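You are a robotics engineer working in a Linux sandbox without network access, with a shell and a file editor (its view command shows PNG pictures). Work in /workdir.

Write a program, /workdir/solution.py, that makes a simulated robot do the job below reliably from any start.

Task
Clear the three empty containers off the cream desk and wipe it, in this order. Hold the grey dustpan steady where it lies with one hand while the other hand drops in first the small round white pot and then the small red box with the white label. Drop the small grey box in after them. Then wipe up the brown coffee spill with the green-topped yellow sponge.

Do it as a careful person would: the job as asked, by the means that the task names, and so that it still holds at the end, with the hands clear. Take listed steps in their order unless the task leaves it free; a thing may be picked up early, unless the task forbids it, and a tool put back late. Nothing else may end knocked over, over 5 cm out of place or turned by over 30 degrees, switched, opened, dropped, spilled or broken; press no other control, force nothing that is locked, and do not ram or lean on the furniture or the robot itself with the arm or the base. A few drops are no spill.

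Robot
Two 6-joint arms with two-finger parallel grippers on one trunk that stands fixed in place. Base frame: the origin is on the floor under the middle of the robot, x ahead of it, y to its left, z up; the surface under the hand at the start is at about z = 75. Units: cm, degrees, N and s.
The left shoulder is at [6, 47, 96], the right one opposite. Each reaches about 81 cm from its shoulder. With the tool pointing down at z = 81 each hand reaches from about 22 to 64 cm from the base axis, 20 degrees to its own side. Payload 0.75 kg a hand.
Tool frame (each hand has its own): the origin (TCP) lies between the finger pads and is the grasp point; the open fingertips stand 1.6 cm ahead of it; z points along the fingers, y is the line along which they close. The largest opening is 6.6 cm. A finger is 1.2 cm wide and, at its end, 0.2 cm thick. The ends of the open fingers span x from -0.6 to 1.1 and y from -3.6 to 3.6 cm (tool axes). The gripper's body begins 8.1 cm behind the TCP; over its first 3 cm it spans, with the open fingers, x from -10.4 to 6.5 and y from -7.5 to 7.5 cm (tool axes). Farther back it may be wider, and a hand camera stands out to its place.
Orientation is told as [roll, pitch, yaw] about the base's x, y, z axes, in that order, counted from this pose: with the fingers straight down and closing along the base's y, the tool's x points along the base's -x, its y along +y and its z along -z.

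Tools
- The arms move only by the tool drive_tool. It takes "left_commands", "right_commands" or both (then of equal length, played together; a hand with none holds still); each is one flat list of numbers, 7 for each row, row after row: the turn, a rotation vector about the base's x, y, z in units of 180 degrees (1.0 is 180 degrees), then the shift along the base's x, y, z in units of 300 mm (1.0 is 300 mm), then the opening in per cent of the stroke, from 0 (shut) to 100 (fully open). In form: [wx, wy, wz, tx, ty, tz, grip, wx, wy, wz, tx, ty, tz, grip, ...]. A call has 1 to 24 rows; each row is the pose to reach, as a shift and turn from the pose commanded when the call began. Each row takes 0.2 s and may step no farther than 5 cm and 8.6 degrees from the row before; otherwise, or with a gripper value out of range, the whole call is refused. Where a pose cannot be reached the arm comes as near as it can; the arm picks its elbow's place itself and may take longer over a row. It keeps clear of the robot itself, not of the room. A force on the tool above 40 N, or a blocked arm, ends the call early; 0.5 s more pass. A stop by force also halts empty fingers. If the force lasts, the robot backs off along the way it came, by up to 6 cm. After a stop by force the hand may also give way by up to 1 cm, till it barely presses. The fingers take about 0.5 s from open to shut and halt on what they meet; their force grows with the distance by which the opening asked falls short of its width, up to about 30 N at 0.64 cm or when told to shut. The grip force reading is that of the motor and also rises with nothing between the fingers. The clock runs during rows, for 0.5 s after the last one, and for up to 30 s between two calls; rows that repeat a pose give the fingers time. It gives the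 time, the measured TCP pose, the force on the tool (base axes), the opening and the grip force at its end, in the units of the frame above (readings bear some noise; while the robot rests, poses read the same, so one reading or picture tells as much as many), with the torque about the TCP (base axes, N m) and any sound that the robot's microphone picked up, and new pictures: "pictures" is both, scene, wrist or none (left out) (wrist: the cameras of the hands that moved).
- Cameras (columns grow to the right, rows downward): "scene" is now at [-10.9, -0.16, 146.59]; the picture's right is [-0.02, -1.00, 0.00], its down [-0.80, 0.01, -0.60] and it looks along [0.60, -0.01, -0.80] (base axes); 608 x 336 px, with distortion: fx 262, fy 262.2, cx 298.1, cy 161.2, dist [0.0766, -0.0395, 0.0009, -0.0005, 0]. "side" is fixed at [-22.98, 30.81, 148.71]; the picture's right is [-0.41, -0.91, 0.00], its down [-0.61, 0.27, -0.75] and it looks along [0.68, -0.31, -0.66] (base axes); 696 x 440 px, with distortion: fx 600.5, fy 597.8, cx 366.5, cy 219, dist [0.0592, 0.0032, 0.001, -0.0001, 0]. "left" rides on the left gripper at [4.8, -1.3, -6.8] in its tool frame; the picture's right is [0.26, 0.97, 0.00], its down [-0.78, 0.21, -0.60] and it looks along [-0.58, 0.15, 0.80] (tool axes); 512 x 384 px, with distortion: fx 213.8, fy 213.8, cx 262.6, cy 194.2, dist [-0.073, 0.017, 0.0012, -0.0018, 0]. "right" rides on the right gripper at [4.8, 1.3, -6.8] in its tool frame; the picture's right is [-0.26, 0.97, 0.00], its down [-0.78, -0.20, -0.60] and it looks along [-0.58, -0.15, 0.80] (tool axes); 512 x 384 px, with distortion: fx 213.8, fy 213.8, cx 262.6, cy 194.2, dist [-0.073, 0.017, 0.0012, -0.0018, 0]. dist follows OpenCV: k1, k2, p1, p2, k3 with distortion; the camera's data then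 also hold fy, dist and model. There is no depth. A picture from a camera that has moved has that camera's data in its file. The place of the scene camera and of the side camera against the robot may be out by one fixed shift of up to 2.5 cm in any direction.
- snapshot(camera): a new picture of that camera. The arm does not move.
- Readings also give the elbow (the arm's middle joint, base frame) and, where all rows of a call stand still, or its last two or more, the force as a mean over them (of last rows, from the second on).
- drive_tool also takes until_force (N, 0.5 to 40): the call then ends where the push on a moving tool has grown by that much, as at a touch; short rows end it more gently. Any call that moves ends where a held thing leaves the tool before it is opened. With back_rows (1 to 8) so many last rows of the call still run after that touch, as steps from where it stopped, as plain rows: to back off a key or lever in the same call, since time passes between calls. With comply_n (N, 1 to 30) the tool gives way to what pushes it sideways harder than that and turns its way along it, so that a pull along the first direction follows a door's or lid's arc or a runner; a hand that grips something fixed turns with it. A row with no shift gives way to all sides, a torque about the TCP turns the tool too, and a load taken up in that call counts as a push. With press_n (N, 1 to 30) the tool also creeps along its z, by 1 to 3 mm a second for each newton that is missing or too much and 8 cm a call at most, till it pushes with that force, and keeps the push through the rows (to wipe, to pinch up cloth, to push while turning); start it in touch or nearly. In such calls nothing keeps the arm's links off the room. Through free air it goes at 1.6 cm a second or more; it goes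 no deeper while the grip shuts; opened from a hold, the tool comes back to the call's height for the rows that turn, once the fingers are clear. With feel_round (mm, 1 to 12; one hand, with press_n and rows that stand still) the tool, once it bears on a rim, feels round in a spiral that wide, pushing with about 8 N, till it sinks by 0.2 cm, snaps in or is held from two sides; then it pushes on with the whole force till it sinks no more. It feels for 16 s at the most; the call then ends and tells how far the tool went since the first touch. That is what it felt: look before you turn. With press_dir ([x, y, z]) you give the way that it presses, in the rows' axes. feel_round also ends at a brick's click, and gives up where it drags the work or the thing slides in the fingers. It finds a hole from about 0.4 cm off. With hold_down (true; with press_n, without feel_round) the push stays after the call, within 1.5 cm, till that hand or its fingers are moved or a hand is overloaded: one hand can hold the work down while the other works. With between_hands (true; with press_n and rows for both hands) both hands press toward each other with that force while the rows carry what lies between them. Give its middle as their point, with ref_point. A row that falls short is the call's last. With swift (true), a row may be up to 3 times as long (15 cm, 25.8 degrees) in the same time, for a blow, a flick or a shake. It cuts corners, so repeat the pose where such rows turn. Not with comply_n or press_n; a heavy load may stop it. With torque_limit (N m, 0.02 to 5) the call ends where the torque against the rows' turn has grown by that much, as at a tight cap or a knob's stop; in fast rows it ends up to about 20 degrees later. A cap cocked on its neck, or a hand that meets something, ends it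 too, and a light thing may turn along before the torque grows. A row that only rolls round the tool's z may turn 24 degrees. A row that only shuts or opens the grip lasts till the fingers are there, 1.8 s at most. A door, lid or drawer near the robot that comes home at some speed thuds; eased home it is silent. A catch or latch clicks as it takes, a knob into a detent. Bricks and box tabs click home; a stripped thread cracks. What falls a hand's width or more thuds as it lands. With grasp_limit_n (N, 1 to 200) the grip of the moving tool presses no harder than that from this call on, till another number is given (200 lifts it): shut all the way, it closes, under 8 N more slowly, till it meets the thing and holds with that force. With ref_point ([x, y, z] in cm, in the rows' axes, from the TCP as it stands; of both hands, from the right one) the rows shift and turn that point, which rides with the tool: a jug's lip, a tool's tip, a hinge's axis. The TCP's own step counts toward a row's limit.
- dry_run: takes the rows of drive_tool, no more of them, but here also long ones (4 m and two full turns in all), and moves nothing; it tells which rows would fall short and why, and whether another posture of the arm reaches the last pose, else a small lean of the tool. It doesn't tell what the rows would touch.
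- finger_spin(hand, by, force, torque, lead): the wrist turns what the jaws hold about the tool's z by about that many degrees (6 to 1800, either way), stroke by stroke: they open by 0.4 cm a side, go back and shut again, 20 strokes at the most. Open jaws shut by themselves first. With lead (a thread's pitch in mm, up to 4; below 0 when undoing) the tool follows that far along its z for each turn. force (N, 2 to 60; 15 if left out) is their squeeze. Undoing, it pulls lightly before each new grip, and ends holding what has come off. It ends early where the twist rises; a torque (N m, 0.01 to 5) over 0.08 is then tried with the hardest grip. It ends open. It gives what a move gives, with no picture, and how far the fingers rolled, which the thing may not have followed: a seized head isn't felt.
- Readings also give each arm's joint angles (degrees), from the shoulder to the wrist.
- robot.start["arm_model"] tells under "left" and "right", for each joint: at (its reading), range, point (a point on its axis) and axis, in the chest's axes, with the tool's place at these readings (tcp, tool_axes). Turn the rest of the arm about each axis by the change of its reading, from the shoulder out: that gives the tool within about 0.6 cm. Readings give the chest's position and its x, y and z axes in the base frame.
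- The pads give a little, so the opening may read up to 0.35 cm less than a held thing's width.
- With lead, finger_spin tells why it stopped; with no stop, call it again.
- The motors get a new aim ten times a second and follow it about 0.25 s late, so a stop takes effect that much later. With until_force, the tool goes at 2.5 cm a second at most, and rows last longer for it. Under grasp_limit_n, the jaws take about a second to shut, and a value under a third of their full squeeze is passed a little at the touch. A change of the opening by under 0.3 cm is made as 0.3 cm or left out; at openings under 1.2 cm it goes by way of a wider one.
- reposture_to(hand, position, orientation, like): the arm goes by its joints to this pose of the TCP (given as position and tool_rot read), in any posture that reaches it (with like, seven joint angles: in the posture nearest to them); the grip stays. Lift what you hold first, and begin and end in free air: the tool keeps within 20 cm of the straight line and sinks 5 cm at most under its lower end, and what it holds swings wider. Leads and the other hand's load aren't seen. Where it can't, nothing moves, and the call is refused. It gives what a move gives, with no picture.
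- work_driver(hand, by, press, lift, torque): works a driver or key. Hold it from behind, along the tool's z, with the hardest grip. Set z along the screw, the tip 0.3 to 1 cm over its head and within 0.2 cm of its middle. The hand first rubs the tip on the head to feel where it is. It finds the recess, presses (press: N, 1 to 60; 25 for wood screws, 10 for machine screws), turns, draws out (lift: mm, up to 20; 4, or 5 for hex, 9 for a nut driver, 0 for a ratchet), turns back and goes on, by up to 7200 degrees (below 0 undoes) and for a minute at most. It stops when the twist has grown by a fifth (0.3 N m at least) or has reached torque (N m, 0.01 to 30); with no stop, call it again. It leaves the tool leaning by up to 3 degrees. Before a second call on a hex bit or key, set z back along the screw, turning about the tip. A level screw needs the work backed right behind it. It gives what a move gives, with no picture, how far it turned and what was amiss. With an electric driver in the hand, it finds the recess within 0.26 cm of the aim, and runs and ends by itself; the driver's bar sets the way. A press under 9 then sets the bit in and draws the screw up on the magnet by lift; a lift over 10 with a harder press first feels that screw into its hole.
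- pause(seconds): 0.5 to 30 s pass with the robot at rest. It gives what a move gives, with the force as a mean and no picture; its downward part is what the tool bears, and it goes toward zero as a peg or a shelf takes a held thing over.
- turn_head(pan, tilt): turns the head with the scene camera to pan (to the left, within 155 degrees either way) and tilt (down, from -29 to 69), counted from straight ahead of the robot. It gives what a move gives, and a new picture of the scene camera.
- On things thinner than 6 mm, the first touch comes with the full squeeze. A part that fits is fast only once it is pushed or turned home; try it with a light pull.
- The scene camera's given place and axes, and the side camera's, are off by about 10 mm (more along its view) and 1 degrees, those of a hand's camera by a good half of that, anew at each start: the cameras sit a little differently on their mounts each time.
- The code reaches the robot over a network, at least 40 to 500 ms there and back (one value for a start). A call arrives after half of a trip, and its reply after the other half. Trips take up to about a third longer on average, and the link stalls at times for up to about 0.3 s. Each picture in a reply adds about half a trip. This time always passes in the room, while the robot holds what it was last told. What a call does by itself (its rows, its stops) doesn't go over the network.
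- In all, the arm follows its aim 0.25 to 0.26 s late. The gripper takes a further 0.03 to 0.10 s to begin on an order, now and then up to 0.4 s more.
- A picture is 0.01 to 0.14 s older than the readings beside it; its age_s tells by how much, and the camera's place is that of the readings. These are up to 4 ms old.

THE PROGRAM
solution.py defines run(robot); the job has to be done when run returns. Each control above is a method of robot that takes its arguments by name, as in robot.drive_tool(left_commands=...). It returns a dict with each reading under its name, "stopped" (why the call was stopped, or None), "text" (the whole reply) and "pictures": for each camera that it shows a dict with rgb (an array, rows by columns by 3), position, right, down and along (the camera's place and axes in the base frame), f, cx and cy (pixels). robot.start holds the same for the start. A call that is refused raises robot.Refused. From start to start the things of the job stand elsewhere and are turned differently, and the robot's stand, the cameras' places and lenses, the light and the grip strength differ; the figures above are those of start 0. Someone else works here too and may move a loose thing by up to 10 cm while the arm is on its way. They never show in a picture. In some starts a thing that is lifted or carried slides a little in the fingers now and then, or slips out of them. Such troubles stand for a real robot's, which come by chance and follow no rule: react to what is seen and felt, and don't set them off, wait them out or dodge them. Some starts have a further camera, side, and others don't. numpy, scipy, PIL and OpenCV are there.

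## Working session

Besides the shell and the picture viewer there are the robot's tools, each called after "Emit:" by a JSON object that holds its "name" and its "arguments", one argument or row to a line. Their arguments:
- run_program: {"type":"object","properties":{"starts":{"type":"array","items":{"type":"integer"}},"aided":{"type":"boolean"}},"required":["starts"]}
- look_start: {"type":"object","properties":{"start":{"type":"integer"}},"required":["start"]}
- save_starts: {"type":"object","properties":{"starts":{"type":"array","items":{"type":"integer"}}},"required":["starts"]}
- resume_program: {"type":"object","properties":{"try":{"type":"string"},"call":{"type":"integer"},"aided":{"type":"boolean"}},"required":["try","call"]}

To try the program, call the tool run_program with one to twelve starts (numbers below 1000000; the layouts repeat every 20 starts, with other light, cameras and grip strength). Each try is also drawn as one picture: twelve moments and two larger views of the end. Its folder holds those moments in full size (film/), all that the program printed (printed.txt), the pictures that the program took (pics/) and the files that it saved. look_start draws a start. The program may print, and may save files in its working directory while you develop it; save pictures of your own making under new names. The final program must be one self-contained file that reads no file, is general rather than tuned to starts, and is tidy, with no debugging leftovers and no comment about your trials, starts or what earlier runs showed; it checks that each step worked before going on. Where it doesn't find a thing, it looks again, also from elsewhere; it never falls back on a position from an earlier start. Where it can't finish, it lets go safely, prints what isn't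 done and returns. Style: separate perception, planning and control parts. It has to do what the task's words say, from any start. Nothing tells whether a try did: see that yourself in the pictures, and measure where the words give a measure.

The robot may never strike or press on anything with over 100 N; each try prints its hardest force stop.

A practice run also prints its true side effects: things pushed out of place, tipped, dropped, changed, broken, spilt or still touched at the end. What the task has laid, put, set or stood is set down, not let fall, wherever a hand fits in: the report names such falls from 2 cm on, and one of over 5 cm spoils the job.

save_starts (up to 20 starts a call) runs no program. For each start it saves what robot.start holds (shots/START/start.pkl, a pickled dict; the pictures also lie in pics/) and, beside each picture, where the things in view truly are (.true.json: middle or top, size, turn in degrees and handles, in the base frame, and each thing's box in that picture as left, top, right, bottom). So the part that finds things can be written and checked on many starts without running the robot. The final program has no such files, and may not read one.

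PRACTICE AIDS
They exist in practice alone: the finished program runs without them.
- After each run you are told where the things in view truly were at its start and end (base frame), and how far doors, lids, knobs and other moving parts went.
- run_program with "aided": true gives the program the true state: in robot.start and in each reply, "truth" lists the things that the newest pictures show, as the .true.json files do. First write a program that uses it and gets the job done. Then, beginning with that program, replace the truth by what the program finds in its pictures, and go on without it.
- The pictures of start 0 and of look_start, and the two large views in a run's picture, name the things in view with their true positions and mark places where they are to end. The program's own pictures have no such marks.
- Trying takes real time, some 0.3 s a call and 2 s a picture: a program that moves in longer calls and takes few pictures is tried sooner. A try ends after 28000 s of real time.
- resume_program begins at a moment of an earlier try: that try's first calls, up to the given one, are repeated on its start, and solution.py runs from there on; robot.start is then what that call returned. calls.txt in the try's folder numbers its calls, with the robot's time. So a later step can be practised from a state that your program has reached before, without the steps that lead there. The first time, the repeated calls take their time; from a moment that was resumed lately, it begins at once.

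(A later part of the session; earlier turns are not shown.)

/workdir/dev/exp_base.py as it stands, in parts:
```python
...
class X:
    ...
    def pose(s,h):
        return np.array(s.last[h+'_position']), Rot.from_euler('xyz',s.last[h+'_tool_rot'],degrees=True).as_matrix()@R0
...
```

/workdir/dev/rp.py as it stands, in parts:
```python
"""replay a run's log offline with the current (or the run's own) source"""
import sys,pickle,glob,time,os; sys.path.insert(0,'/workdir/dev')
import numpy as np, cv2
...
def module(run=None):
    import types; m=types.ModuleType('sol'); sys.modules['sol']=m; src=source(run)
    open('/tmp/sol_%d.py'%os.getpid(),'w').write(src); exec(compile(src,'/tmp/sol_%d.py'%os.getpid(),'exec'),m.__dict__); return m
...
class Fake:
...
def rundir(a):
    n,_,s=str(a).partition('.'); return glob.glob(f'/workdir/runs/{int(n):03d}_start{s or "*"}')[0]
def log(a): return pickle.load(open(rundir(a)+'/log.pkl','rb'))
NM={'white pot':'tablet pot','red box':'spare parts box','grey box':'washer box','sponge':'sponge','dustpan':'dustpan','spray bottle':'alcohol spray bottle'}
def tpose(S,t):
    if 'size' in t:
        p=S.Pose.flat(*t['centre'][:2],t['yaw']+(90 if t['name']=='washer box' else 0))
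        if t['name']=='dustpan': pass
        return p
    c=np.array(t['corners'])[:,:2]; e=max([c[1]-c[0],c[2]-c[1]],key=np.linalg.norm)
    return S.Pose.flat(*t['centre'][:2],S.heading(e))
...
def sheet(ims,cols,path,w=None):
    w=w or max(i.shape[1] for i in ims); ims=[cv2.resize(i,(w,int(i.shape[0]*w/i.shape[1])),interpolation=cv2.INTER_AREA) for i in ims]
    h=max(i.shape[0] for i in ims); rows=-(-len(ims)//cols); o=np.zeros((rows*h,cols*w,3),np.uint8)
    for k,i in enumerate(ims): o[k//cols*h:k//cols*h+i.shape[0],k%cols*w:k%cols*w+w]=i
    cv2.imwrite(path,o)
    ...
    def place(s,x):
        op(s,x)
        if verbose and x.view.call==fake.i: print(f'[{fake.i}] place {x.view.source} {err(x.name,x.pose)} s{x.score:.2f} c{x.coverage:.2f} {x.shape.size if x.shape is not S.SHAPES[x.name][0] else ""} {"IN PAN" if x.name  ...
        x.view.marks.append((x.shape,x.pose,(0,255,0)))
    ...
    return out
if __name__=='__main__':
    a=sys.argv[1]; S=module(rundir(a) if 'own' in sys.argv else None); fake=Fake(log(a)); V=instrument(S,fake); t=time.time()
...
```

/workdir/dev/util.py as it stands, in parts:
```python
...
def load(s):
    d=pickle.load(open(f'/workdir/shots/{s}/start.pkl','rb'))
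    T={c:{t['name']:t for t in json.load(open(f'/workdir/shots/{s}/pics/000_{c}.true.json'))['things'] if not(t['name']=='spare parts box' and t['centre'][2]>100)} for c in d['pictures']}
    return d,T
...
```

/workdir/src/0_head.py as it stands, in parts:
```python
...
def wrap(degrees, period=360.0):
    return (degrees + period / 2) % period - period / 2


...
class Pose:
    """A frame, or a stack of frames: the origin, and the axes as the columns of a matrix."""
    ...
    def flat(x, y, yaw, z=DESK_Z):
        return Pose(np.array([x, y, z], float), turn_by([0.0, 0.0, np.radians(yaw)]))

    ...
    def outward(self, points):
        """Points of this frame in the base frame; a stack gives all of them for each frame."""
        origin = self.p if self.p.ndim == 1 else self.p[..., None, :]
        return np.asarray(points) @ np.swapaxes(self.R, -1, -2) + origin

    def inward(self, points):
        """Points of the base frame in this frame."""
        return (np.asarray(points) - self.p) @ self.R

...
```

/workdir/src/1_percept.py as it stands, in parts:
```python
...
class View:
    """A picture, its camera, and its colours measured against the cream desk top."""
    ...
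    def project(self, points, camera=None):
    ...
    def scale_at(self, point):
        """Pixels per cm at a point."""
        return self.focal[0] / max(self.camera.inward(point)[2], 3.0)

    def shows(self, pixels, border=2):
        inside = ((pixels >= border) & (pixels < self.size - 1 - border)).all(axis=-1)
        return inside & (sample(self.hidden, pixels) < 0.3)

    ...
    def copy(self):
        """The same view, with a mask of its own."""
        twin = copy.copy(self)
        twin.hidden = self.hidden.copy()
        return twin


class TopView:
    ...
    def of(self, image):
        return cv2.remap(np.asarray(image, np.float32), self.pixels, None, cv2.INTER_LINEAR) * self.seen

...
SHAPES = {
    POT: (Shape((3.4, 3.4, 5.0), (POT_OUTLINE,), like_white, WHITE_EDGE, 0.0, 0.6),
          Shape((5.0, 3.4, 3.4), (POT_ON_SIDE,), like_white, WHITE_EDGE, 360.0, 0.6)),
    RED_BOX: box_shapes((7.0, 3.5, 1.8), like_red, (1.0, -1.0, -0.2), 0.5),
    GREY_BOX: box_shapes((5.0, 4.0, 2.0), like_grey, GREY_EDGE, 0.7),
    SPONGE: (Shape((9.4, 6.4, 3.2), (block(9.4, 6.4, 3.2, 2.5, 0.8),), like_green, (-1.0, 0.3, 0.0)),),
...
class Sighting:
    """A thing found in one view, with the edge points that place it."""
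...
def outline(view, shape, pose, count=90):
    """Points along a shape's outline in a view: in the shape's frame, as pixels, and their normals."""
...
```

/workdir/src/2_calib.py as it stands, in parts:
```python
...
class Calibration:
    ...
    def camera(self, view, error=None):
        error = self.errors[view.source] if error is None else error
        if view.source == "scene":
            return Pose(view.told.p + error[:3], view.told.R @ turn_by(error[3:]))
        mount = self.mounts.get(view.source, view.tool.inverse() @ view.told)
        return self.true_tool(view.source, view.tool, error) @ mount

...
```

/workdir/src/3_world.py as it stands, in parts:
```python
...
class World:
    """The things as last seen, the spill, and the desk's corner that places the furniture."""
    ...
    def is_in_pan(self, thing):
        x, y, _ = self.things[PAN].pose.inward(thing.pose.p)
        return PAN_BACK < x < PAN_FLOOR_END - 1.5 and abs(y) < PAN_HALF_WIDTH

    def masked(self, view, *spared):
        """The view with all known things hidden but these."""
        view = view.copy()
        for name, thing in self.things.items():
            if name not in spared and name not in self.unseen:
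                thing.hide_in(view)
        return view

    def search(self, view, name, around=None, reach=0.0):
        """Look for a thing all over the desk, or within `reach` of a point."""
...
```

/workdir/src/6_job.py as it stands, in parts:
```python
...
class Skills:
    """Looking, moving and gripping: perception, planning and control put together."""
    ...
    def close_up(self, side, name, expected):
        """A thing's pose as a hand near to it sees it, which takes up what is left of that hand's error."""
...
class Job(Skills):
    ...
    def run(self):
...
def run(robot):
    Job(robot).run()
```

View /workdir/view/a.png

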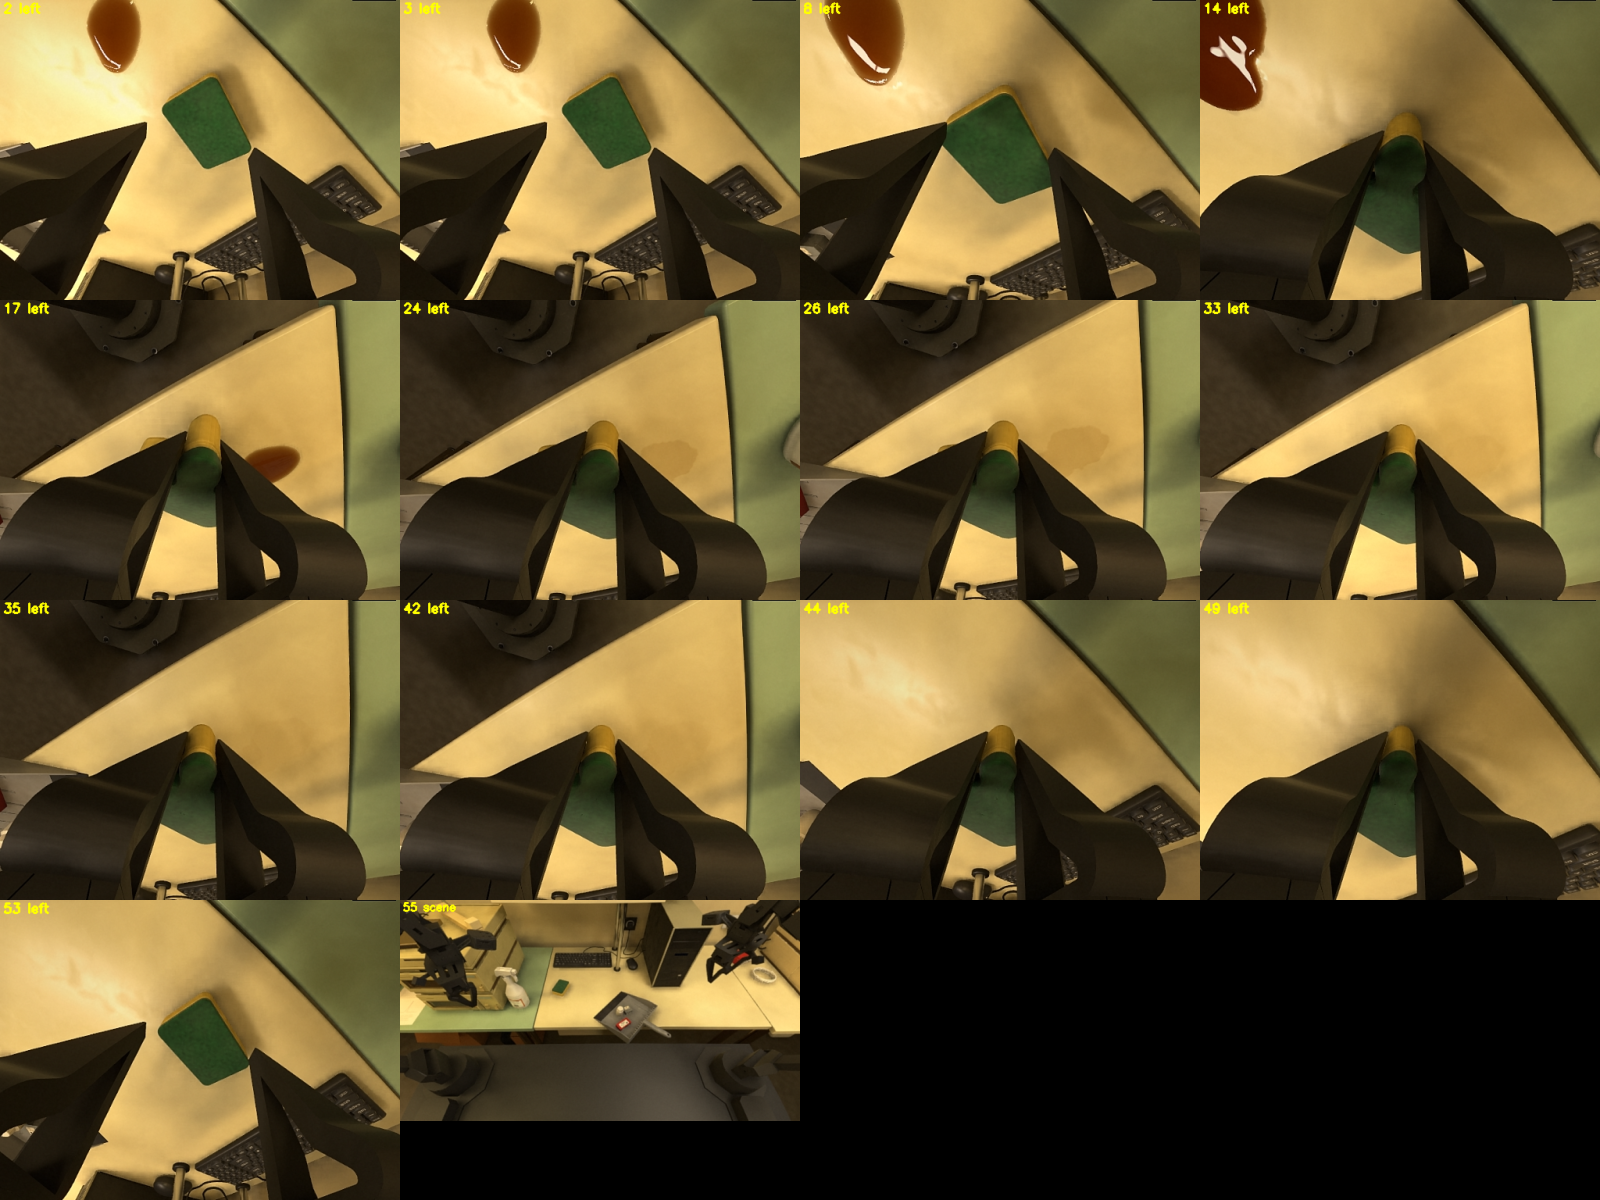

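```bash
cd /workdir && python dev/rp.py 12.3 own 2>&1 | cut -c1-220 | head -50; cp view/rp0.png view/b0.png; cp view/rp1.png view/b1.png
```

```text
[5] place scene dustp e-1.0,+0.6,-0.0,-0 s0.78 c1.00  
[5] place scene spray e-0.7,+0.0,-0.0,+0 s0.61 c1.00  
[5] place scene red b e-0.3,+0.2,-0.0,-1 s0.50 c1.00  
[5] place scene spong e-0.9,-0.2,-0.0,-1 s0.92 c1.00  
[5] place scene grey  e-1.2,-0.2,-0.0,-70 s0.78 c0.78  
[5] place scene white e-1.4,-0.0,-0.0,+0 s0.83 c1.00  
[23] BA 1.6s white e+0.4,-0.3,+0.0,+0 | spong e+0.4,-0.1,+0.0,-0 | red b e+0.2,+0.0,+0.0,-0 | dustp e+0.1,-0.3,+0.0,-0 | grey  e+1.5,+0.2,+0.0,+87
    5du:0.10 5re:0.08 5sp:0.08 5gr:0.82 5wh:0.12 7sp:0.03 7wh:0.07 9sp:0.02 9wh:0.08 11sp:0.03 11wh:0.14 13du:0.03 13wh:0.11 16du:0.04 16re:0.03 16gr:0.14 16wh:0.12 18du:0.06 18gr:1.58 18wh:0.18 20du:0.04 20re:0.04 20sp:
    scene [-1.7 -0.8  1.4] [ 0.8 -0.  -0.1]
    left [-0.  -0.  -0.1] [-1.  -0.1 -0.1] [0.3 0.1 0. ] [-1.4  0.1 -0. ]
    right [ 0.2 -0.1  0.2] [-0.1 -0.4  3.2] [-0.5 -0.6  0. ] [-1.3  1.1  0.2]
[23] BA 1.5s white e+0.4,-0.3,+0.0,+0 | spong e+0.5,-0.1,+0.0,-0 | red b e+0.2,-0.0,+0.0,-0 | dustp e+0.2,-0.3,+0.0,-0 | grey  e+1.1,+0.3,+0.0,-85
    5du:0.10 5re:0.08 5sp:0.07 5gr:0.53 5wh:0.13 7sp:0.03 7wh:0.07 9sp:0.02 9wh:0.08 11sp:0.03 11wh:0.14 13du:0.03 13wh:0.10 16du:0.04 16re:0.03 16gr:0.20 16wh:0.14 18du:0.05 18wh:0.13 20du:0.04 20re:0.04 20sp:0.04 22sp:
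    scene [-1.7 -0.9  1.4] [ 0.8 -0.1 -0.2]
    left [-0.  -0.  -0.1] [-1.  -0.1 -0.2] [0.3 0.1 0. ] [-1.4  0.1 -0. ]
    right [ 0.2 -0.   0.2] [ 0.2 -0.4  3. ] [-0.5 -0.6 -0. ] [-1.2  1.   0. ]
[23] BA 1.3s white e+0.4,-0.3,+0.0,+0 | spong e+0.5,-0.1,+0.0,-0 | red b e+0.2,-0.0,+0.0,-0 | dustp e+0.2,-0.3,+0.0,-0 | grey  e+1.3,+0.2,+0.0,+83
    5du:0.10 5re:0.07 5sp:0.07 5wh:0.14 7sp:0.03 7wh:0.07 9sp:0.02 9wh:0.08 11sp:0.03 11wh:0.14 13du:0.03 13wh:0.10 16du:0.04 16re:0.03 16gr:0.10 16wh:0.13 18du:0.05 18wh:0.13 20du:0.04 20re:0.04 20sp:0.04 22sp:0.03 22wh
    scene [-1.5 -0.9  1.6] [ 0.6 -0.1 -0.2]
    left [-0.  -0.  -0.1] [-1.  -0.1 -0.2] [0.3 0.1 0. ] [-1.3  0.1 -0. ]
    right [ 0.2 -0.1  0.2] [ 0.1 -0.5  3. ] [-0.5 -0.6 -0. ] [-1.3  1.   0. ]
[23] BA 1.4s white e+0.4,-0.2,+0.0,+0 | spong e+0.4,-0.1,+0.0,-0 | red b e+0.2,-0.0,+0.0,-0 | dustp e+0.1,-0.3,+0.0,-0 | grey  e+1.3,+0.2,+0.0,+82
    5du:0.10 5re:0.09 5sp:0.07 5wh:0.15 7sp:0.02 7wh:0.06 9sp:0.02 9wh:0.05 11sp:0.03 11wh:0.16 13du:0.03 13wh:0.07 16du:0.04 16re:0.03 16gr:0.09 16wh:0.08 18du:0.05 18wh:0.08 20du:0.04 20re:0.04 20sp:0.04 22sp:0.03 22wh
    scene [-1.5 -0.9  1.7] [ 0.6 -0.1 -0.2]
    left [ 0.  -0.  -0.1] [-1.  -0.3 -0.1] [0.3 0.2 0. ] [-1.4 -0.  -0.1]
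    right [ 0.2 -0.1  0.2] [ 0.  -0.5  3. ] [-0.5 -0.5 -0. ] [-1.3  1.   0. ]
[27] close right dustpan None
Setback: the dustpan is not where it was.
[30] place scene dustp e-9.1,+0.4,+0.0,+180 s0.68 c1.00  
[32] close right dustpan None
Setback: the dustpan is not where it was.
[37] place scene dustp e-0.0,-0.3,+0.0,-1 s0.79 c1.00  
[39] close right dustpan None
Setback: the dustpan is not where it was.
[44] place scene dustp e+0.0,-0.3,+0.0,-0 s0.80 c1.00  
[46] close right dustpan None
Setback: the dustpan is not where it was.
[49] place scene dustp e-9.1,+0.4,+0.0,+180 s0.68 c1.00  
[51] close right dustpan None
Setback: the dustpan is not where it was.
[56] place scene dustp e-0.0,-0.3,+0.0,-0 s0.79 c1.00  
[58] close right dustpan None
Setback: the dustpan is not where it was.
Not done: dropping in the white pot, dropping in the red box, dropping in the grey box, wiping up the spill (too many setbacks).
cpu 36
```

View /workdir/view/b0.png

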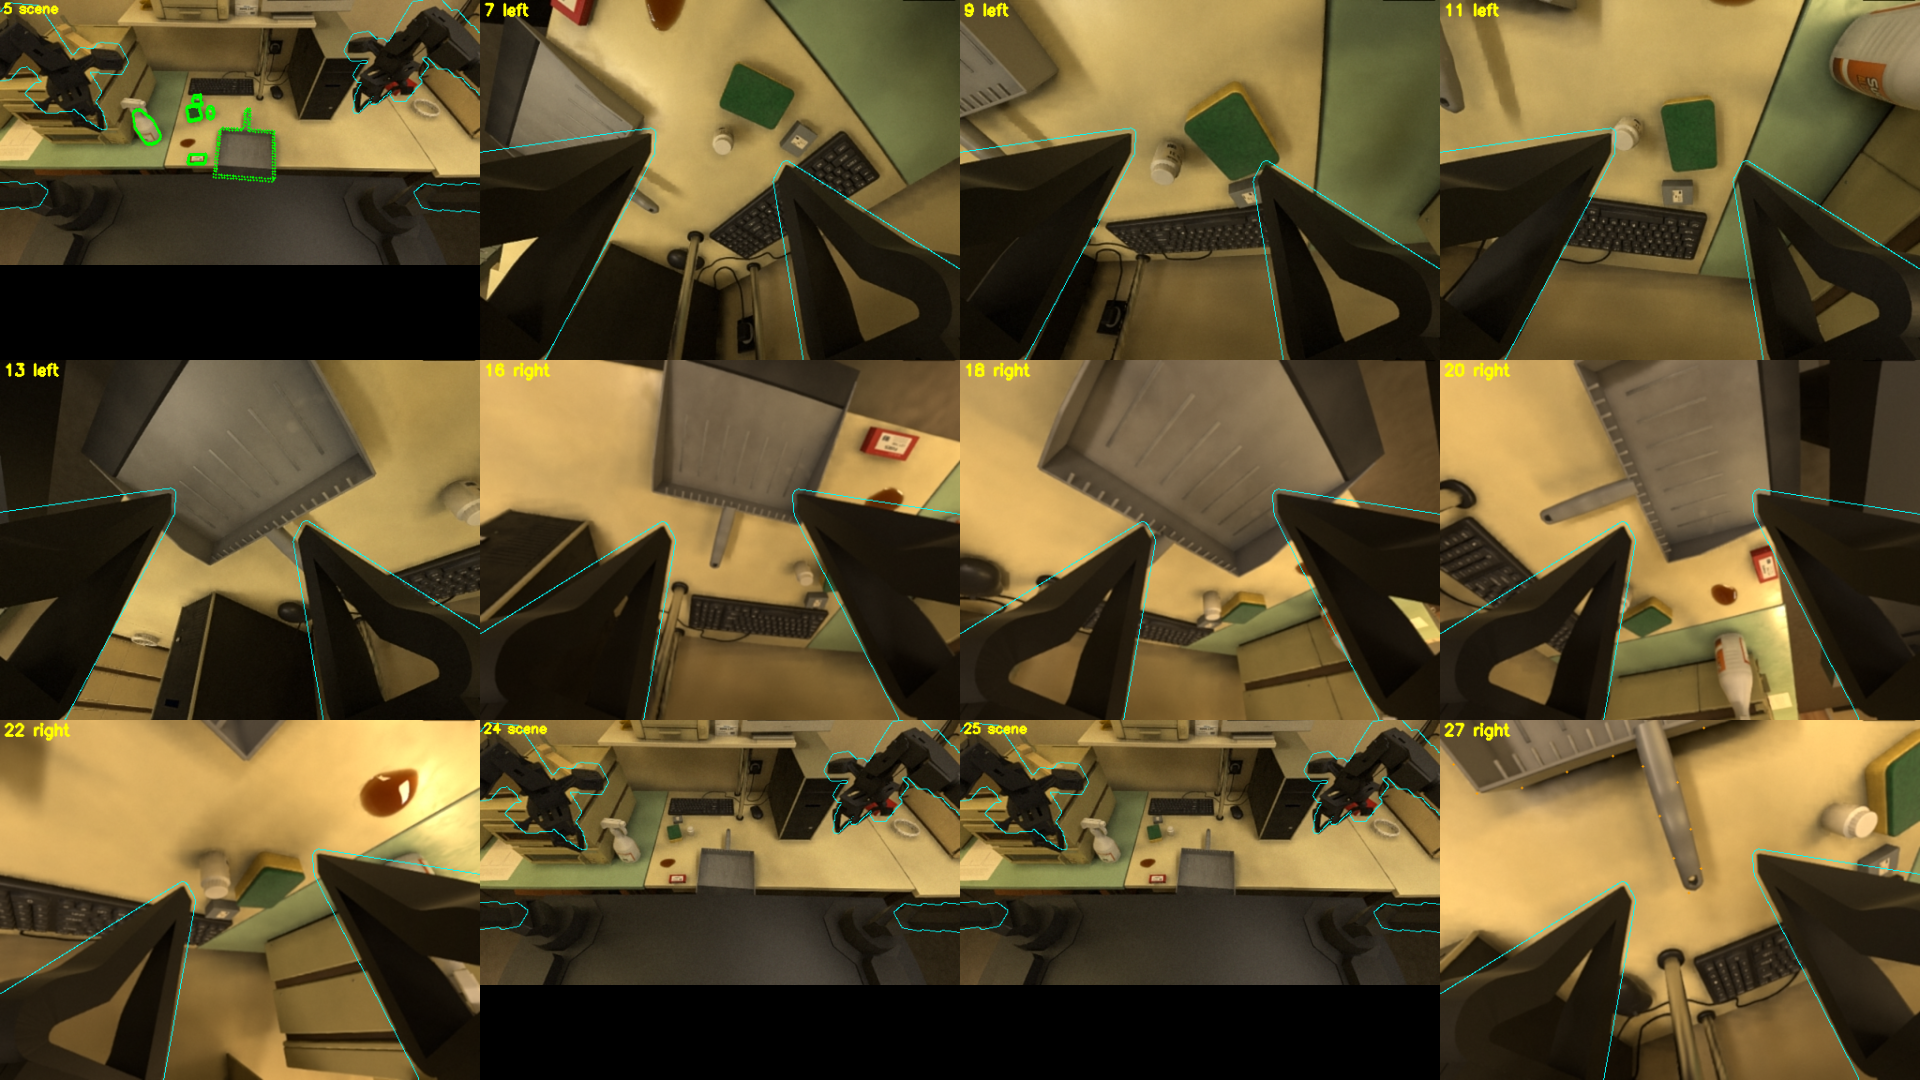

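```bash
cd /workdir && python dev/rp.py 12.8 own 2>&1 | cut -c1-260 | grep -v '^    \(scene\|left\|right\)' | head -70; ls view/rp*
```

```text
[5] place scene dustp e-0.7,-0.8,-0.0,+0 s0.73 c1.00  
[5] place scene spray e-0.8,-1.5,-0.0,+0 s0.72 c1.00  
[5] place scene red b e-0.6,-1.4,-0.0,-0 s0.76 c1.00  
[5] place scene spong e-1.0,-1.6,-0.0,+1 s1.00 c1.00  
[5] place scene white e-1.2,-1.5,-0.0,+0 s0.81 c1.00  
[23] BA 1.4s white e-0.1,-0.0,+0.0,+0 | spong e-0.0,+0.1,+0.0,+0 | dustp e+0.1,-0.1,+0.0,+0 | red b e-0.1,-0.1,+0.0,+0
    5du:0.10 5re:0.06 5sp:0.06 5wh:0.07 7du:0.06 7re:0.03 7sp:0.03 7wh:0.30 9re:0.02 9sp:0.02 9wh:0.10 11sp:0.02 11wh:0.04 13du:0.15 16du:0.06 16wh:0.06 18du:0.10 20du:0.04 20sp:0.06 22sp:0.04 22wh:0.11
[23] BA 1.9s white e-0.1,+0.1,+0.0,+0 | grey  e+0.1,+0.1,+0.0,-0 | spong e+0.0,+0.2,+0.0,+0 | dustp e+0.0,-0.0,+0.0,-0 | red b e-0.1,+0.0,+0.0,+0
    5du:0.11 5re:0.06 5sp:0.07 5gr:0.21 5wh:0.08 7du:0.06 7re:0.02 7sp:0.02 7wh:0.06 9re:0.01 9sp:0.03 9gr:0.04 9wh:0.18 11du:0.07 11sp:0.03 11gr:0.05 11wh:0.04 13du:0.07 13gr:0.03 16du:0.05 16wh:0.07 18du:0.05 18gr:0.07 20du:0.03 20sp:0.05 20gr:0.08 20wh:0.30
[27] close right white pot ('white e-0.3,+0.3,-0.3,+0', 'vs exp', array([-0.2 ,  0.21, -0.34]), 0.0)
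[32] close right white pot ('white e-0.3,+0.4,-0.4,+0', 'vs exp', array([ 0.01,  0.09, -0.02]), 0.0)
[41] close left dustpan ('dustp e+0.4,+0.1,-0.0,+0', 'vs exp', array([ 0.36,  0.13, -0.01]), 0.3)
[46] close left dustpan ('dustp e+0.3,-0.0,+0.0,+0', 'vs exp', array([-0.05, -0.12,  0.03]), -0.2)
[61] place right white e+0.3,+0.4,+0.3,+0 s0.82 c1.00  IN PAN
[68] close right red box ('red b e+0.1,+0.1,-0.2,+0', 'vs exp', array([ 0.18,  0.01, -0.22]), 0.2)
[73] close right red box ('red b e+0.2,+0.1,-0.4,+1', 'vs exp', array([ 0.11,  0.04, -0.22]), 0.5)
[82] close left dustpan ('dustp e+0.3,+0.2,-0.0,-0', 'vs exp', array([ 0.4 ,  0.1 , -0.01]), -0.0)
[88] close left dustpan ('dustp e+0.3,+0.1,+0.0,-0', 'vs exp', array([-0.07, -0.1 ,  0.04]), -0.2)
[103] place right red b e+0.2,+0.1,+0.3,+1 s0.84 c1.00  IN PAN
[110] close right grey box ('grey  e-0.1,+0.8,+0.2,-1', 'vs exp', array([-0.24,  0.68,  0.24]), -0.3)
[115] close right grey box None
[115] place right grey  e+0.7,+0.7,-1.5,+89 s0.80 c1.00  
Setback: the grey box is not where it was.
[121] close right grey box None
[121] place right grey  e-0.4,+0.7,+0.2,-0 s0.97 c1.00  
Setback: the grey box is not where it was.
[127] close right grey box None
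[127] place right grey  e+0.8,+1.2,-1.4,+90 s0.79 c1.00  
Setback: the grey box is not where it was.
[133] close right grey box None
[133] place right grey  e-0.4,+0.7,+0.1,-0 s0.94 c1.00  
Setback: the grey box is not where it was.
[138] close right grey box None
[138] place right grey  e-3.1,+1.0,+0.2,+0 s0.73 c0.62  
Setback: the grey box is not where it was.
[143] close right grey box None
[143] place right grey  e+0.1,+0.5,-0.2,+90 s0.61 c1.00  
Setback: the grey box is not where it was.
Not done: dropping in the grey box, wiping up the spill (too many setbacks).
cpu 21
view/rp0.png
view/rp1.png
view/rp2.png
view/rp3.png
```

View /workdir/view/rp2.png

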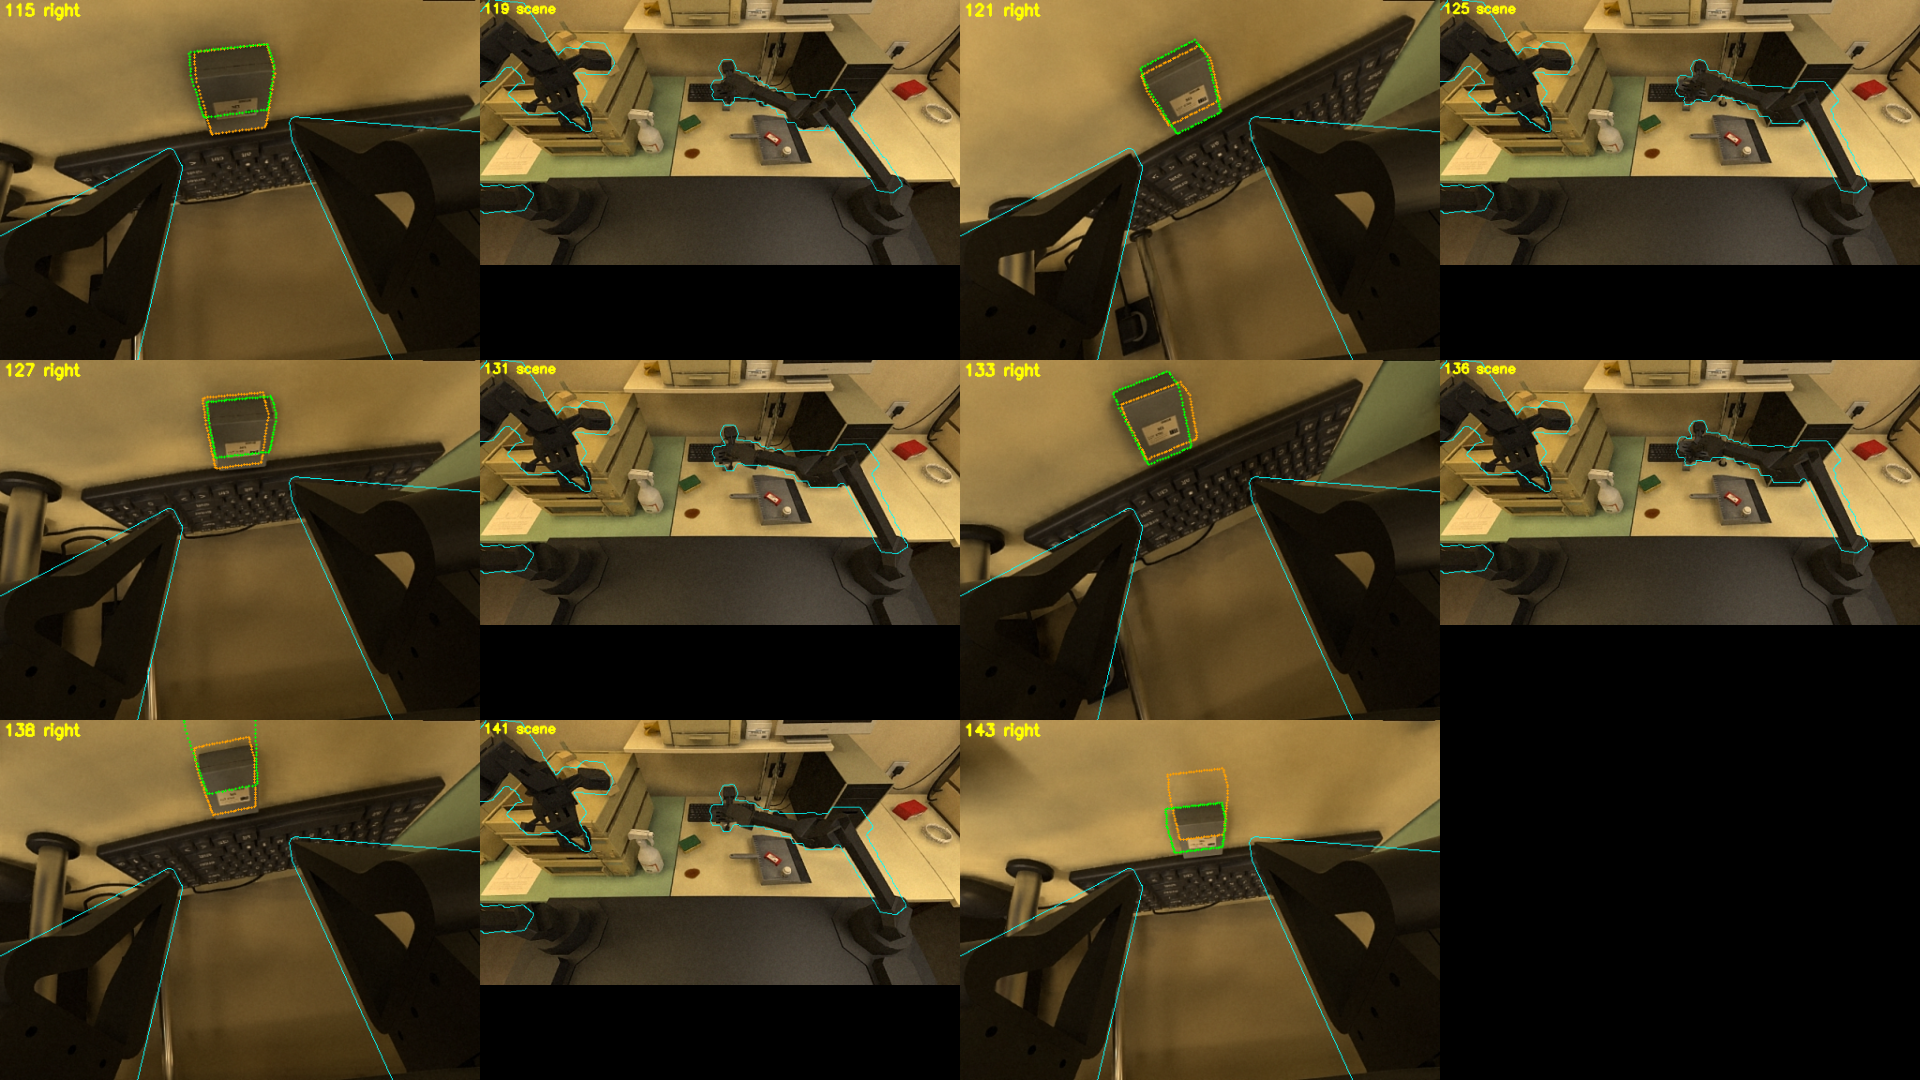

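```bash
cd /workdir && mkdir -p data && cat > dev/mkdata.py <<'EOF'
"""python dev/mkdata.py RUN... : calibrated views with the truth"""
import sys; sys.path.insert(0,'/workdir/dev')
from rp import *
import io,contextlib
def one(a):
    S=module(rundir(a)); fake=Fake(log(a)); out={}; oi=S.View.__init__; of=S.Skills.framed
    def init(s,pic,*x,**k): oi(s,pic,*x,**k); s.pic=pic; s.call=fake.i; s.truth=dict(fake.truth)
    def framed(j,v):
        v=of(j,v); out[v.call]=dict(run=a,call=v.call,pic=v.pic,source=v.source,camera=(v.camera.p,v.camera.R),hidden=v.hidden>0.5,truth=v.truth,corner=j.world.corner,held=[h.load.name for h in j.hands.values() if h.load]); return v
    S.View.__init__=init; S.Skills.framed=framed
    with contextlib.redirect_stdout(io.StringIO()):
        try: S.run(fake)
        except End: pass
    pickle.dump(list(out.values()),open(f'/workdir/data/{a}.pkl','wb')); return a,len(out)
if __name__=='__main__':
    from multiprocessing import Pool
    runs=[]
    for a in sys.argv[1:]: runs+=[a] if '.' in a else [f'{a}.{d.split("start")[-1]}' for d in glob.glob(f'/workdir/runs/{int(a):03d}_*')]
    with Pool(2,maxtasksperchild=1) as p: print(p.map(one,runs,1))
EOF
cat > dev/bench.py <<'EOF'
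"""python dev/bench.py [close] [search] [runs...] : perception against the truth"""
import sys; sys.path.insert(0,'/workdir/dev')
from rp import *
cv2.setNumThreads(1)
S=module(); modes=[m for m in('close','search') if m in sys.argv]; only=[n for n in NM if n.split()[0] in sys.argv]
def world(d):
    v=S.View(d['pic'],d['source']); v.camera=S.Pose(*d['camera']); v.hidden=d['hidden'].astype(np.float32)
    w=S.World(); w.corner=d['corner']
    for n,k in NM.items():
        if k in d['truth']:
            t=d['truth'][k]; w.place(S.Sighting(n,S.SHAPES[n][0],tpose(S,t),v))
    for n in list(w.things):
        if n in S.CONTAINERS and w.is_in_pan(w.things[n]): w.cleared.add(n)
    return v,w
def resting(d,w,n):
    t=d['truth'].get(NM[n]); return t and n not in w.cleared and n not in d['held'] and abs(t['centre'][2]-75-S.SHAPES[n][0].size[2]/2)<0.2
def good(p,th,tol):
    per=th.shape.period; e=np.linalg.norm((p.p-th.pose.p)[:2]); return e<tol and (not per or abs(S.wrap(p.yaw-th.pose.yaw,per))<9),e
def shown(v,w,n):
    th=w.things[n]; m=w.masked(v,n,*(w.cleared if n==S.PAN else ())); pts=th.pose.outward(np.vstack(th.shape.body))
    return (m.shows(m.project(pts))&(m.camera.inward(pts)[:,2]>3)).mean()
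def one(f):
    res=[]; rng=np.random.default_rng(0)
    for d in pickle.load(open(f,'rb')):
        if d['corner'] is None: continue
        v,w=world(d)
        for n in only or (*S.CONTAINERS,S.SPONGE,S.PAN):
            if not resting(d,w,n): continue
            th=w.things[n]; sh=shown(v,w,n); aim=th.pose.outward([-11,0,5]) if n==S.PAN else th.middle; loc=v.camera.inward(aim); trials=[]
            if 'close' in modes and v.source!='scene' and np.linalg.norm(loc)<24 and loc[2]>0.88*np.linalg.norm(loc) and sh>(0.15 if n==S.PAN else 0.7):
                for k in range(3):
                    e=rng.normal(0,[.45,.45,3]); exp=S.Pose.flat(*th.pose.p[:2]+e[:2],th.pose.yaw+e[2]*bool(th.shape.period))
                    p=w.close_up(v,n,exp); trials.append(('close',p,th.shape))
            if 'search' in modes and np.linalg.norm(loc)<(150 if v.source=='scene' else 42) and sh>(0.6 if n==S.PAN else 0.95):
                s=w.search(w.masked(v,n,*(w.cleared if n==S.PAN else ())),n); trials.append(('s_'+('scene' if v.source=='scene' else 'hand'),s and s.pose,th.shape))
            for kind,p,shape in trials:
                ok,e=(False,np.nan) if p is None else good(p,th,1.2 if kind=='close' else 1.8); im=None
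                if not ok:
                    im=d['pic']['rgb'][:,:,::-1].copy(); u=v.project(aim[None])[0]; r=int(np.clip(v.scale_at(aim)*(24 if n==S.PAN else 7),20,190)); f_=240/(2*r)
                    im=cv2.warpAffine(im,np.array([[f_,0,120-f_*u[0]],[0,f_,120-f_*u[1]]]),(240,240),flags=cv2.INTER_CUBIC)
                    if p is not None:
                        for q in S.outline(v,shape,p)[1]: cv2.circle(im,tuple(((q-u)*f_+120).clip(-999,999).astype(int).tolist()),1,(255,0,255),-1)
                    cv2.putText(im,f"{d['run']}/{d['call']} {kind} {n[:4]}",(2,12),0,.42,(0,255,255),1)
                res.append((kind,n,'ok' if ok else 'none' if p is None else 'WRONG',e,im))
    return res
if __name__=='__main__':
    from multiprocessing import Pool
    runs=[a for a in sys.argv[1:] if a[0].isdigit()]; t=time.time()
    files=[f for f in sorted(glob.glob('/workdir/data/*.pkl')) if not runs or any(os.path.basename(f).startswith(r+'.') for r in runs)]
    with Pool(2) as p: R=sum(p.map(one,files,1),[])
    for k,n in sorted({r[:2] for r in R}):
        rs=[r for r in R if r[:2]==(k,n)]; es=[r[3] for r in rs if r[2]=='ok'] or [0]
        print(f'{k:8s}{n:10s}',{s:sum(r[2]==s for r in rs) for s in('ok','none','WRONG')},f'err {np.median(es):.2f} {np.max(es):.2f}')
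    bad=[r[4] for r in sorted(R,key=lambda r:r[2]) if r[4] is not None]; print(len(bad),'bad',round(time.time()-t),'s')
    if bad: sheet(bad[:28],7,'/workdir/view/bad.png',220)
EOF
export OMP_NUM_THREADS=1 OPENBLAS_NUM_THREADS=1; python dev/mkdata.py 11 12 && python dev/bench.py close search
```

```text
[('11.0', 38), ('12.6', 37), ('12.3', 25), ('12.1', 42), ('12.8', 35)]
close   dustpan    {'ok': 18, 'none': 14, 'WRONG': 7} err 0.38 0.65
close   grey box   {'ok': 36, 'none': 6, 'WRONG': 0} err 0.39 0.75
close   red box    {'ok': 27, 'none': 0, 'WRONG': 0} err 0.37 0.64
close   sponge     {'ok': 21, 'none': 0, 'WRONG': 0} err 0.41 0.51
close   white pot  {'ok': 28, 'none': 3, 'WRONG': 2} err 0.45 0.85
s_hand  dustpan    {'ok': 11, 'none': 8, 'WRONG': 3} err 0.24 0.56
s_hand  grey box   {'ok': 30, 'none': 0, 'WRONG': 6} err 0.45 0.98
s_hand  red box    {'ok': 14, 'none': 0, 'WRONG': 1} err 0.35 0.64
s_hand  sponge     {'ok': 22, 'none': 1, 'WRONG': 0} err 0.44 0.96
s_hand  white pot  {'ok': 23, 'none': 1, 'WRONG': 0} err 0.39 0.73
s_scene dustpan    {'ok': 43, 'none': 5, 'WRONG': 1} err 0.21 0.76
s_scene grey box   {'ok': 7, 'none': 4, 'WRONG': 0} err 0.42 0.84
s_scene red box    {'ok': 29, 'none': 0, 'WRONG': 0} err 0.11 0.50
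s_scene sponge     {'ok': 25, 'none': 0, 'WRONG': 0} err 0.33 0.67
s_scene white pot  {'ok': 17, 'none': 0, 'WRONG': 0} err 0.32 0.37
62 bad 12 s
```

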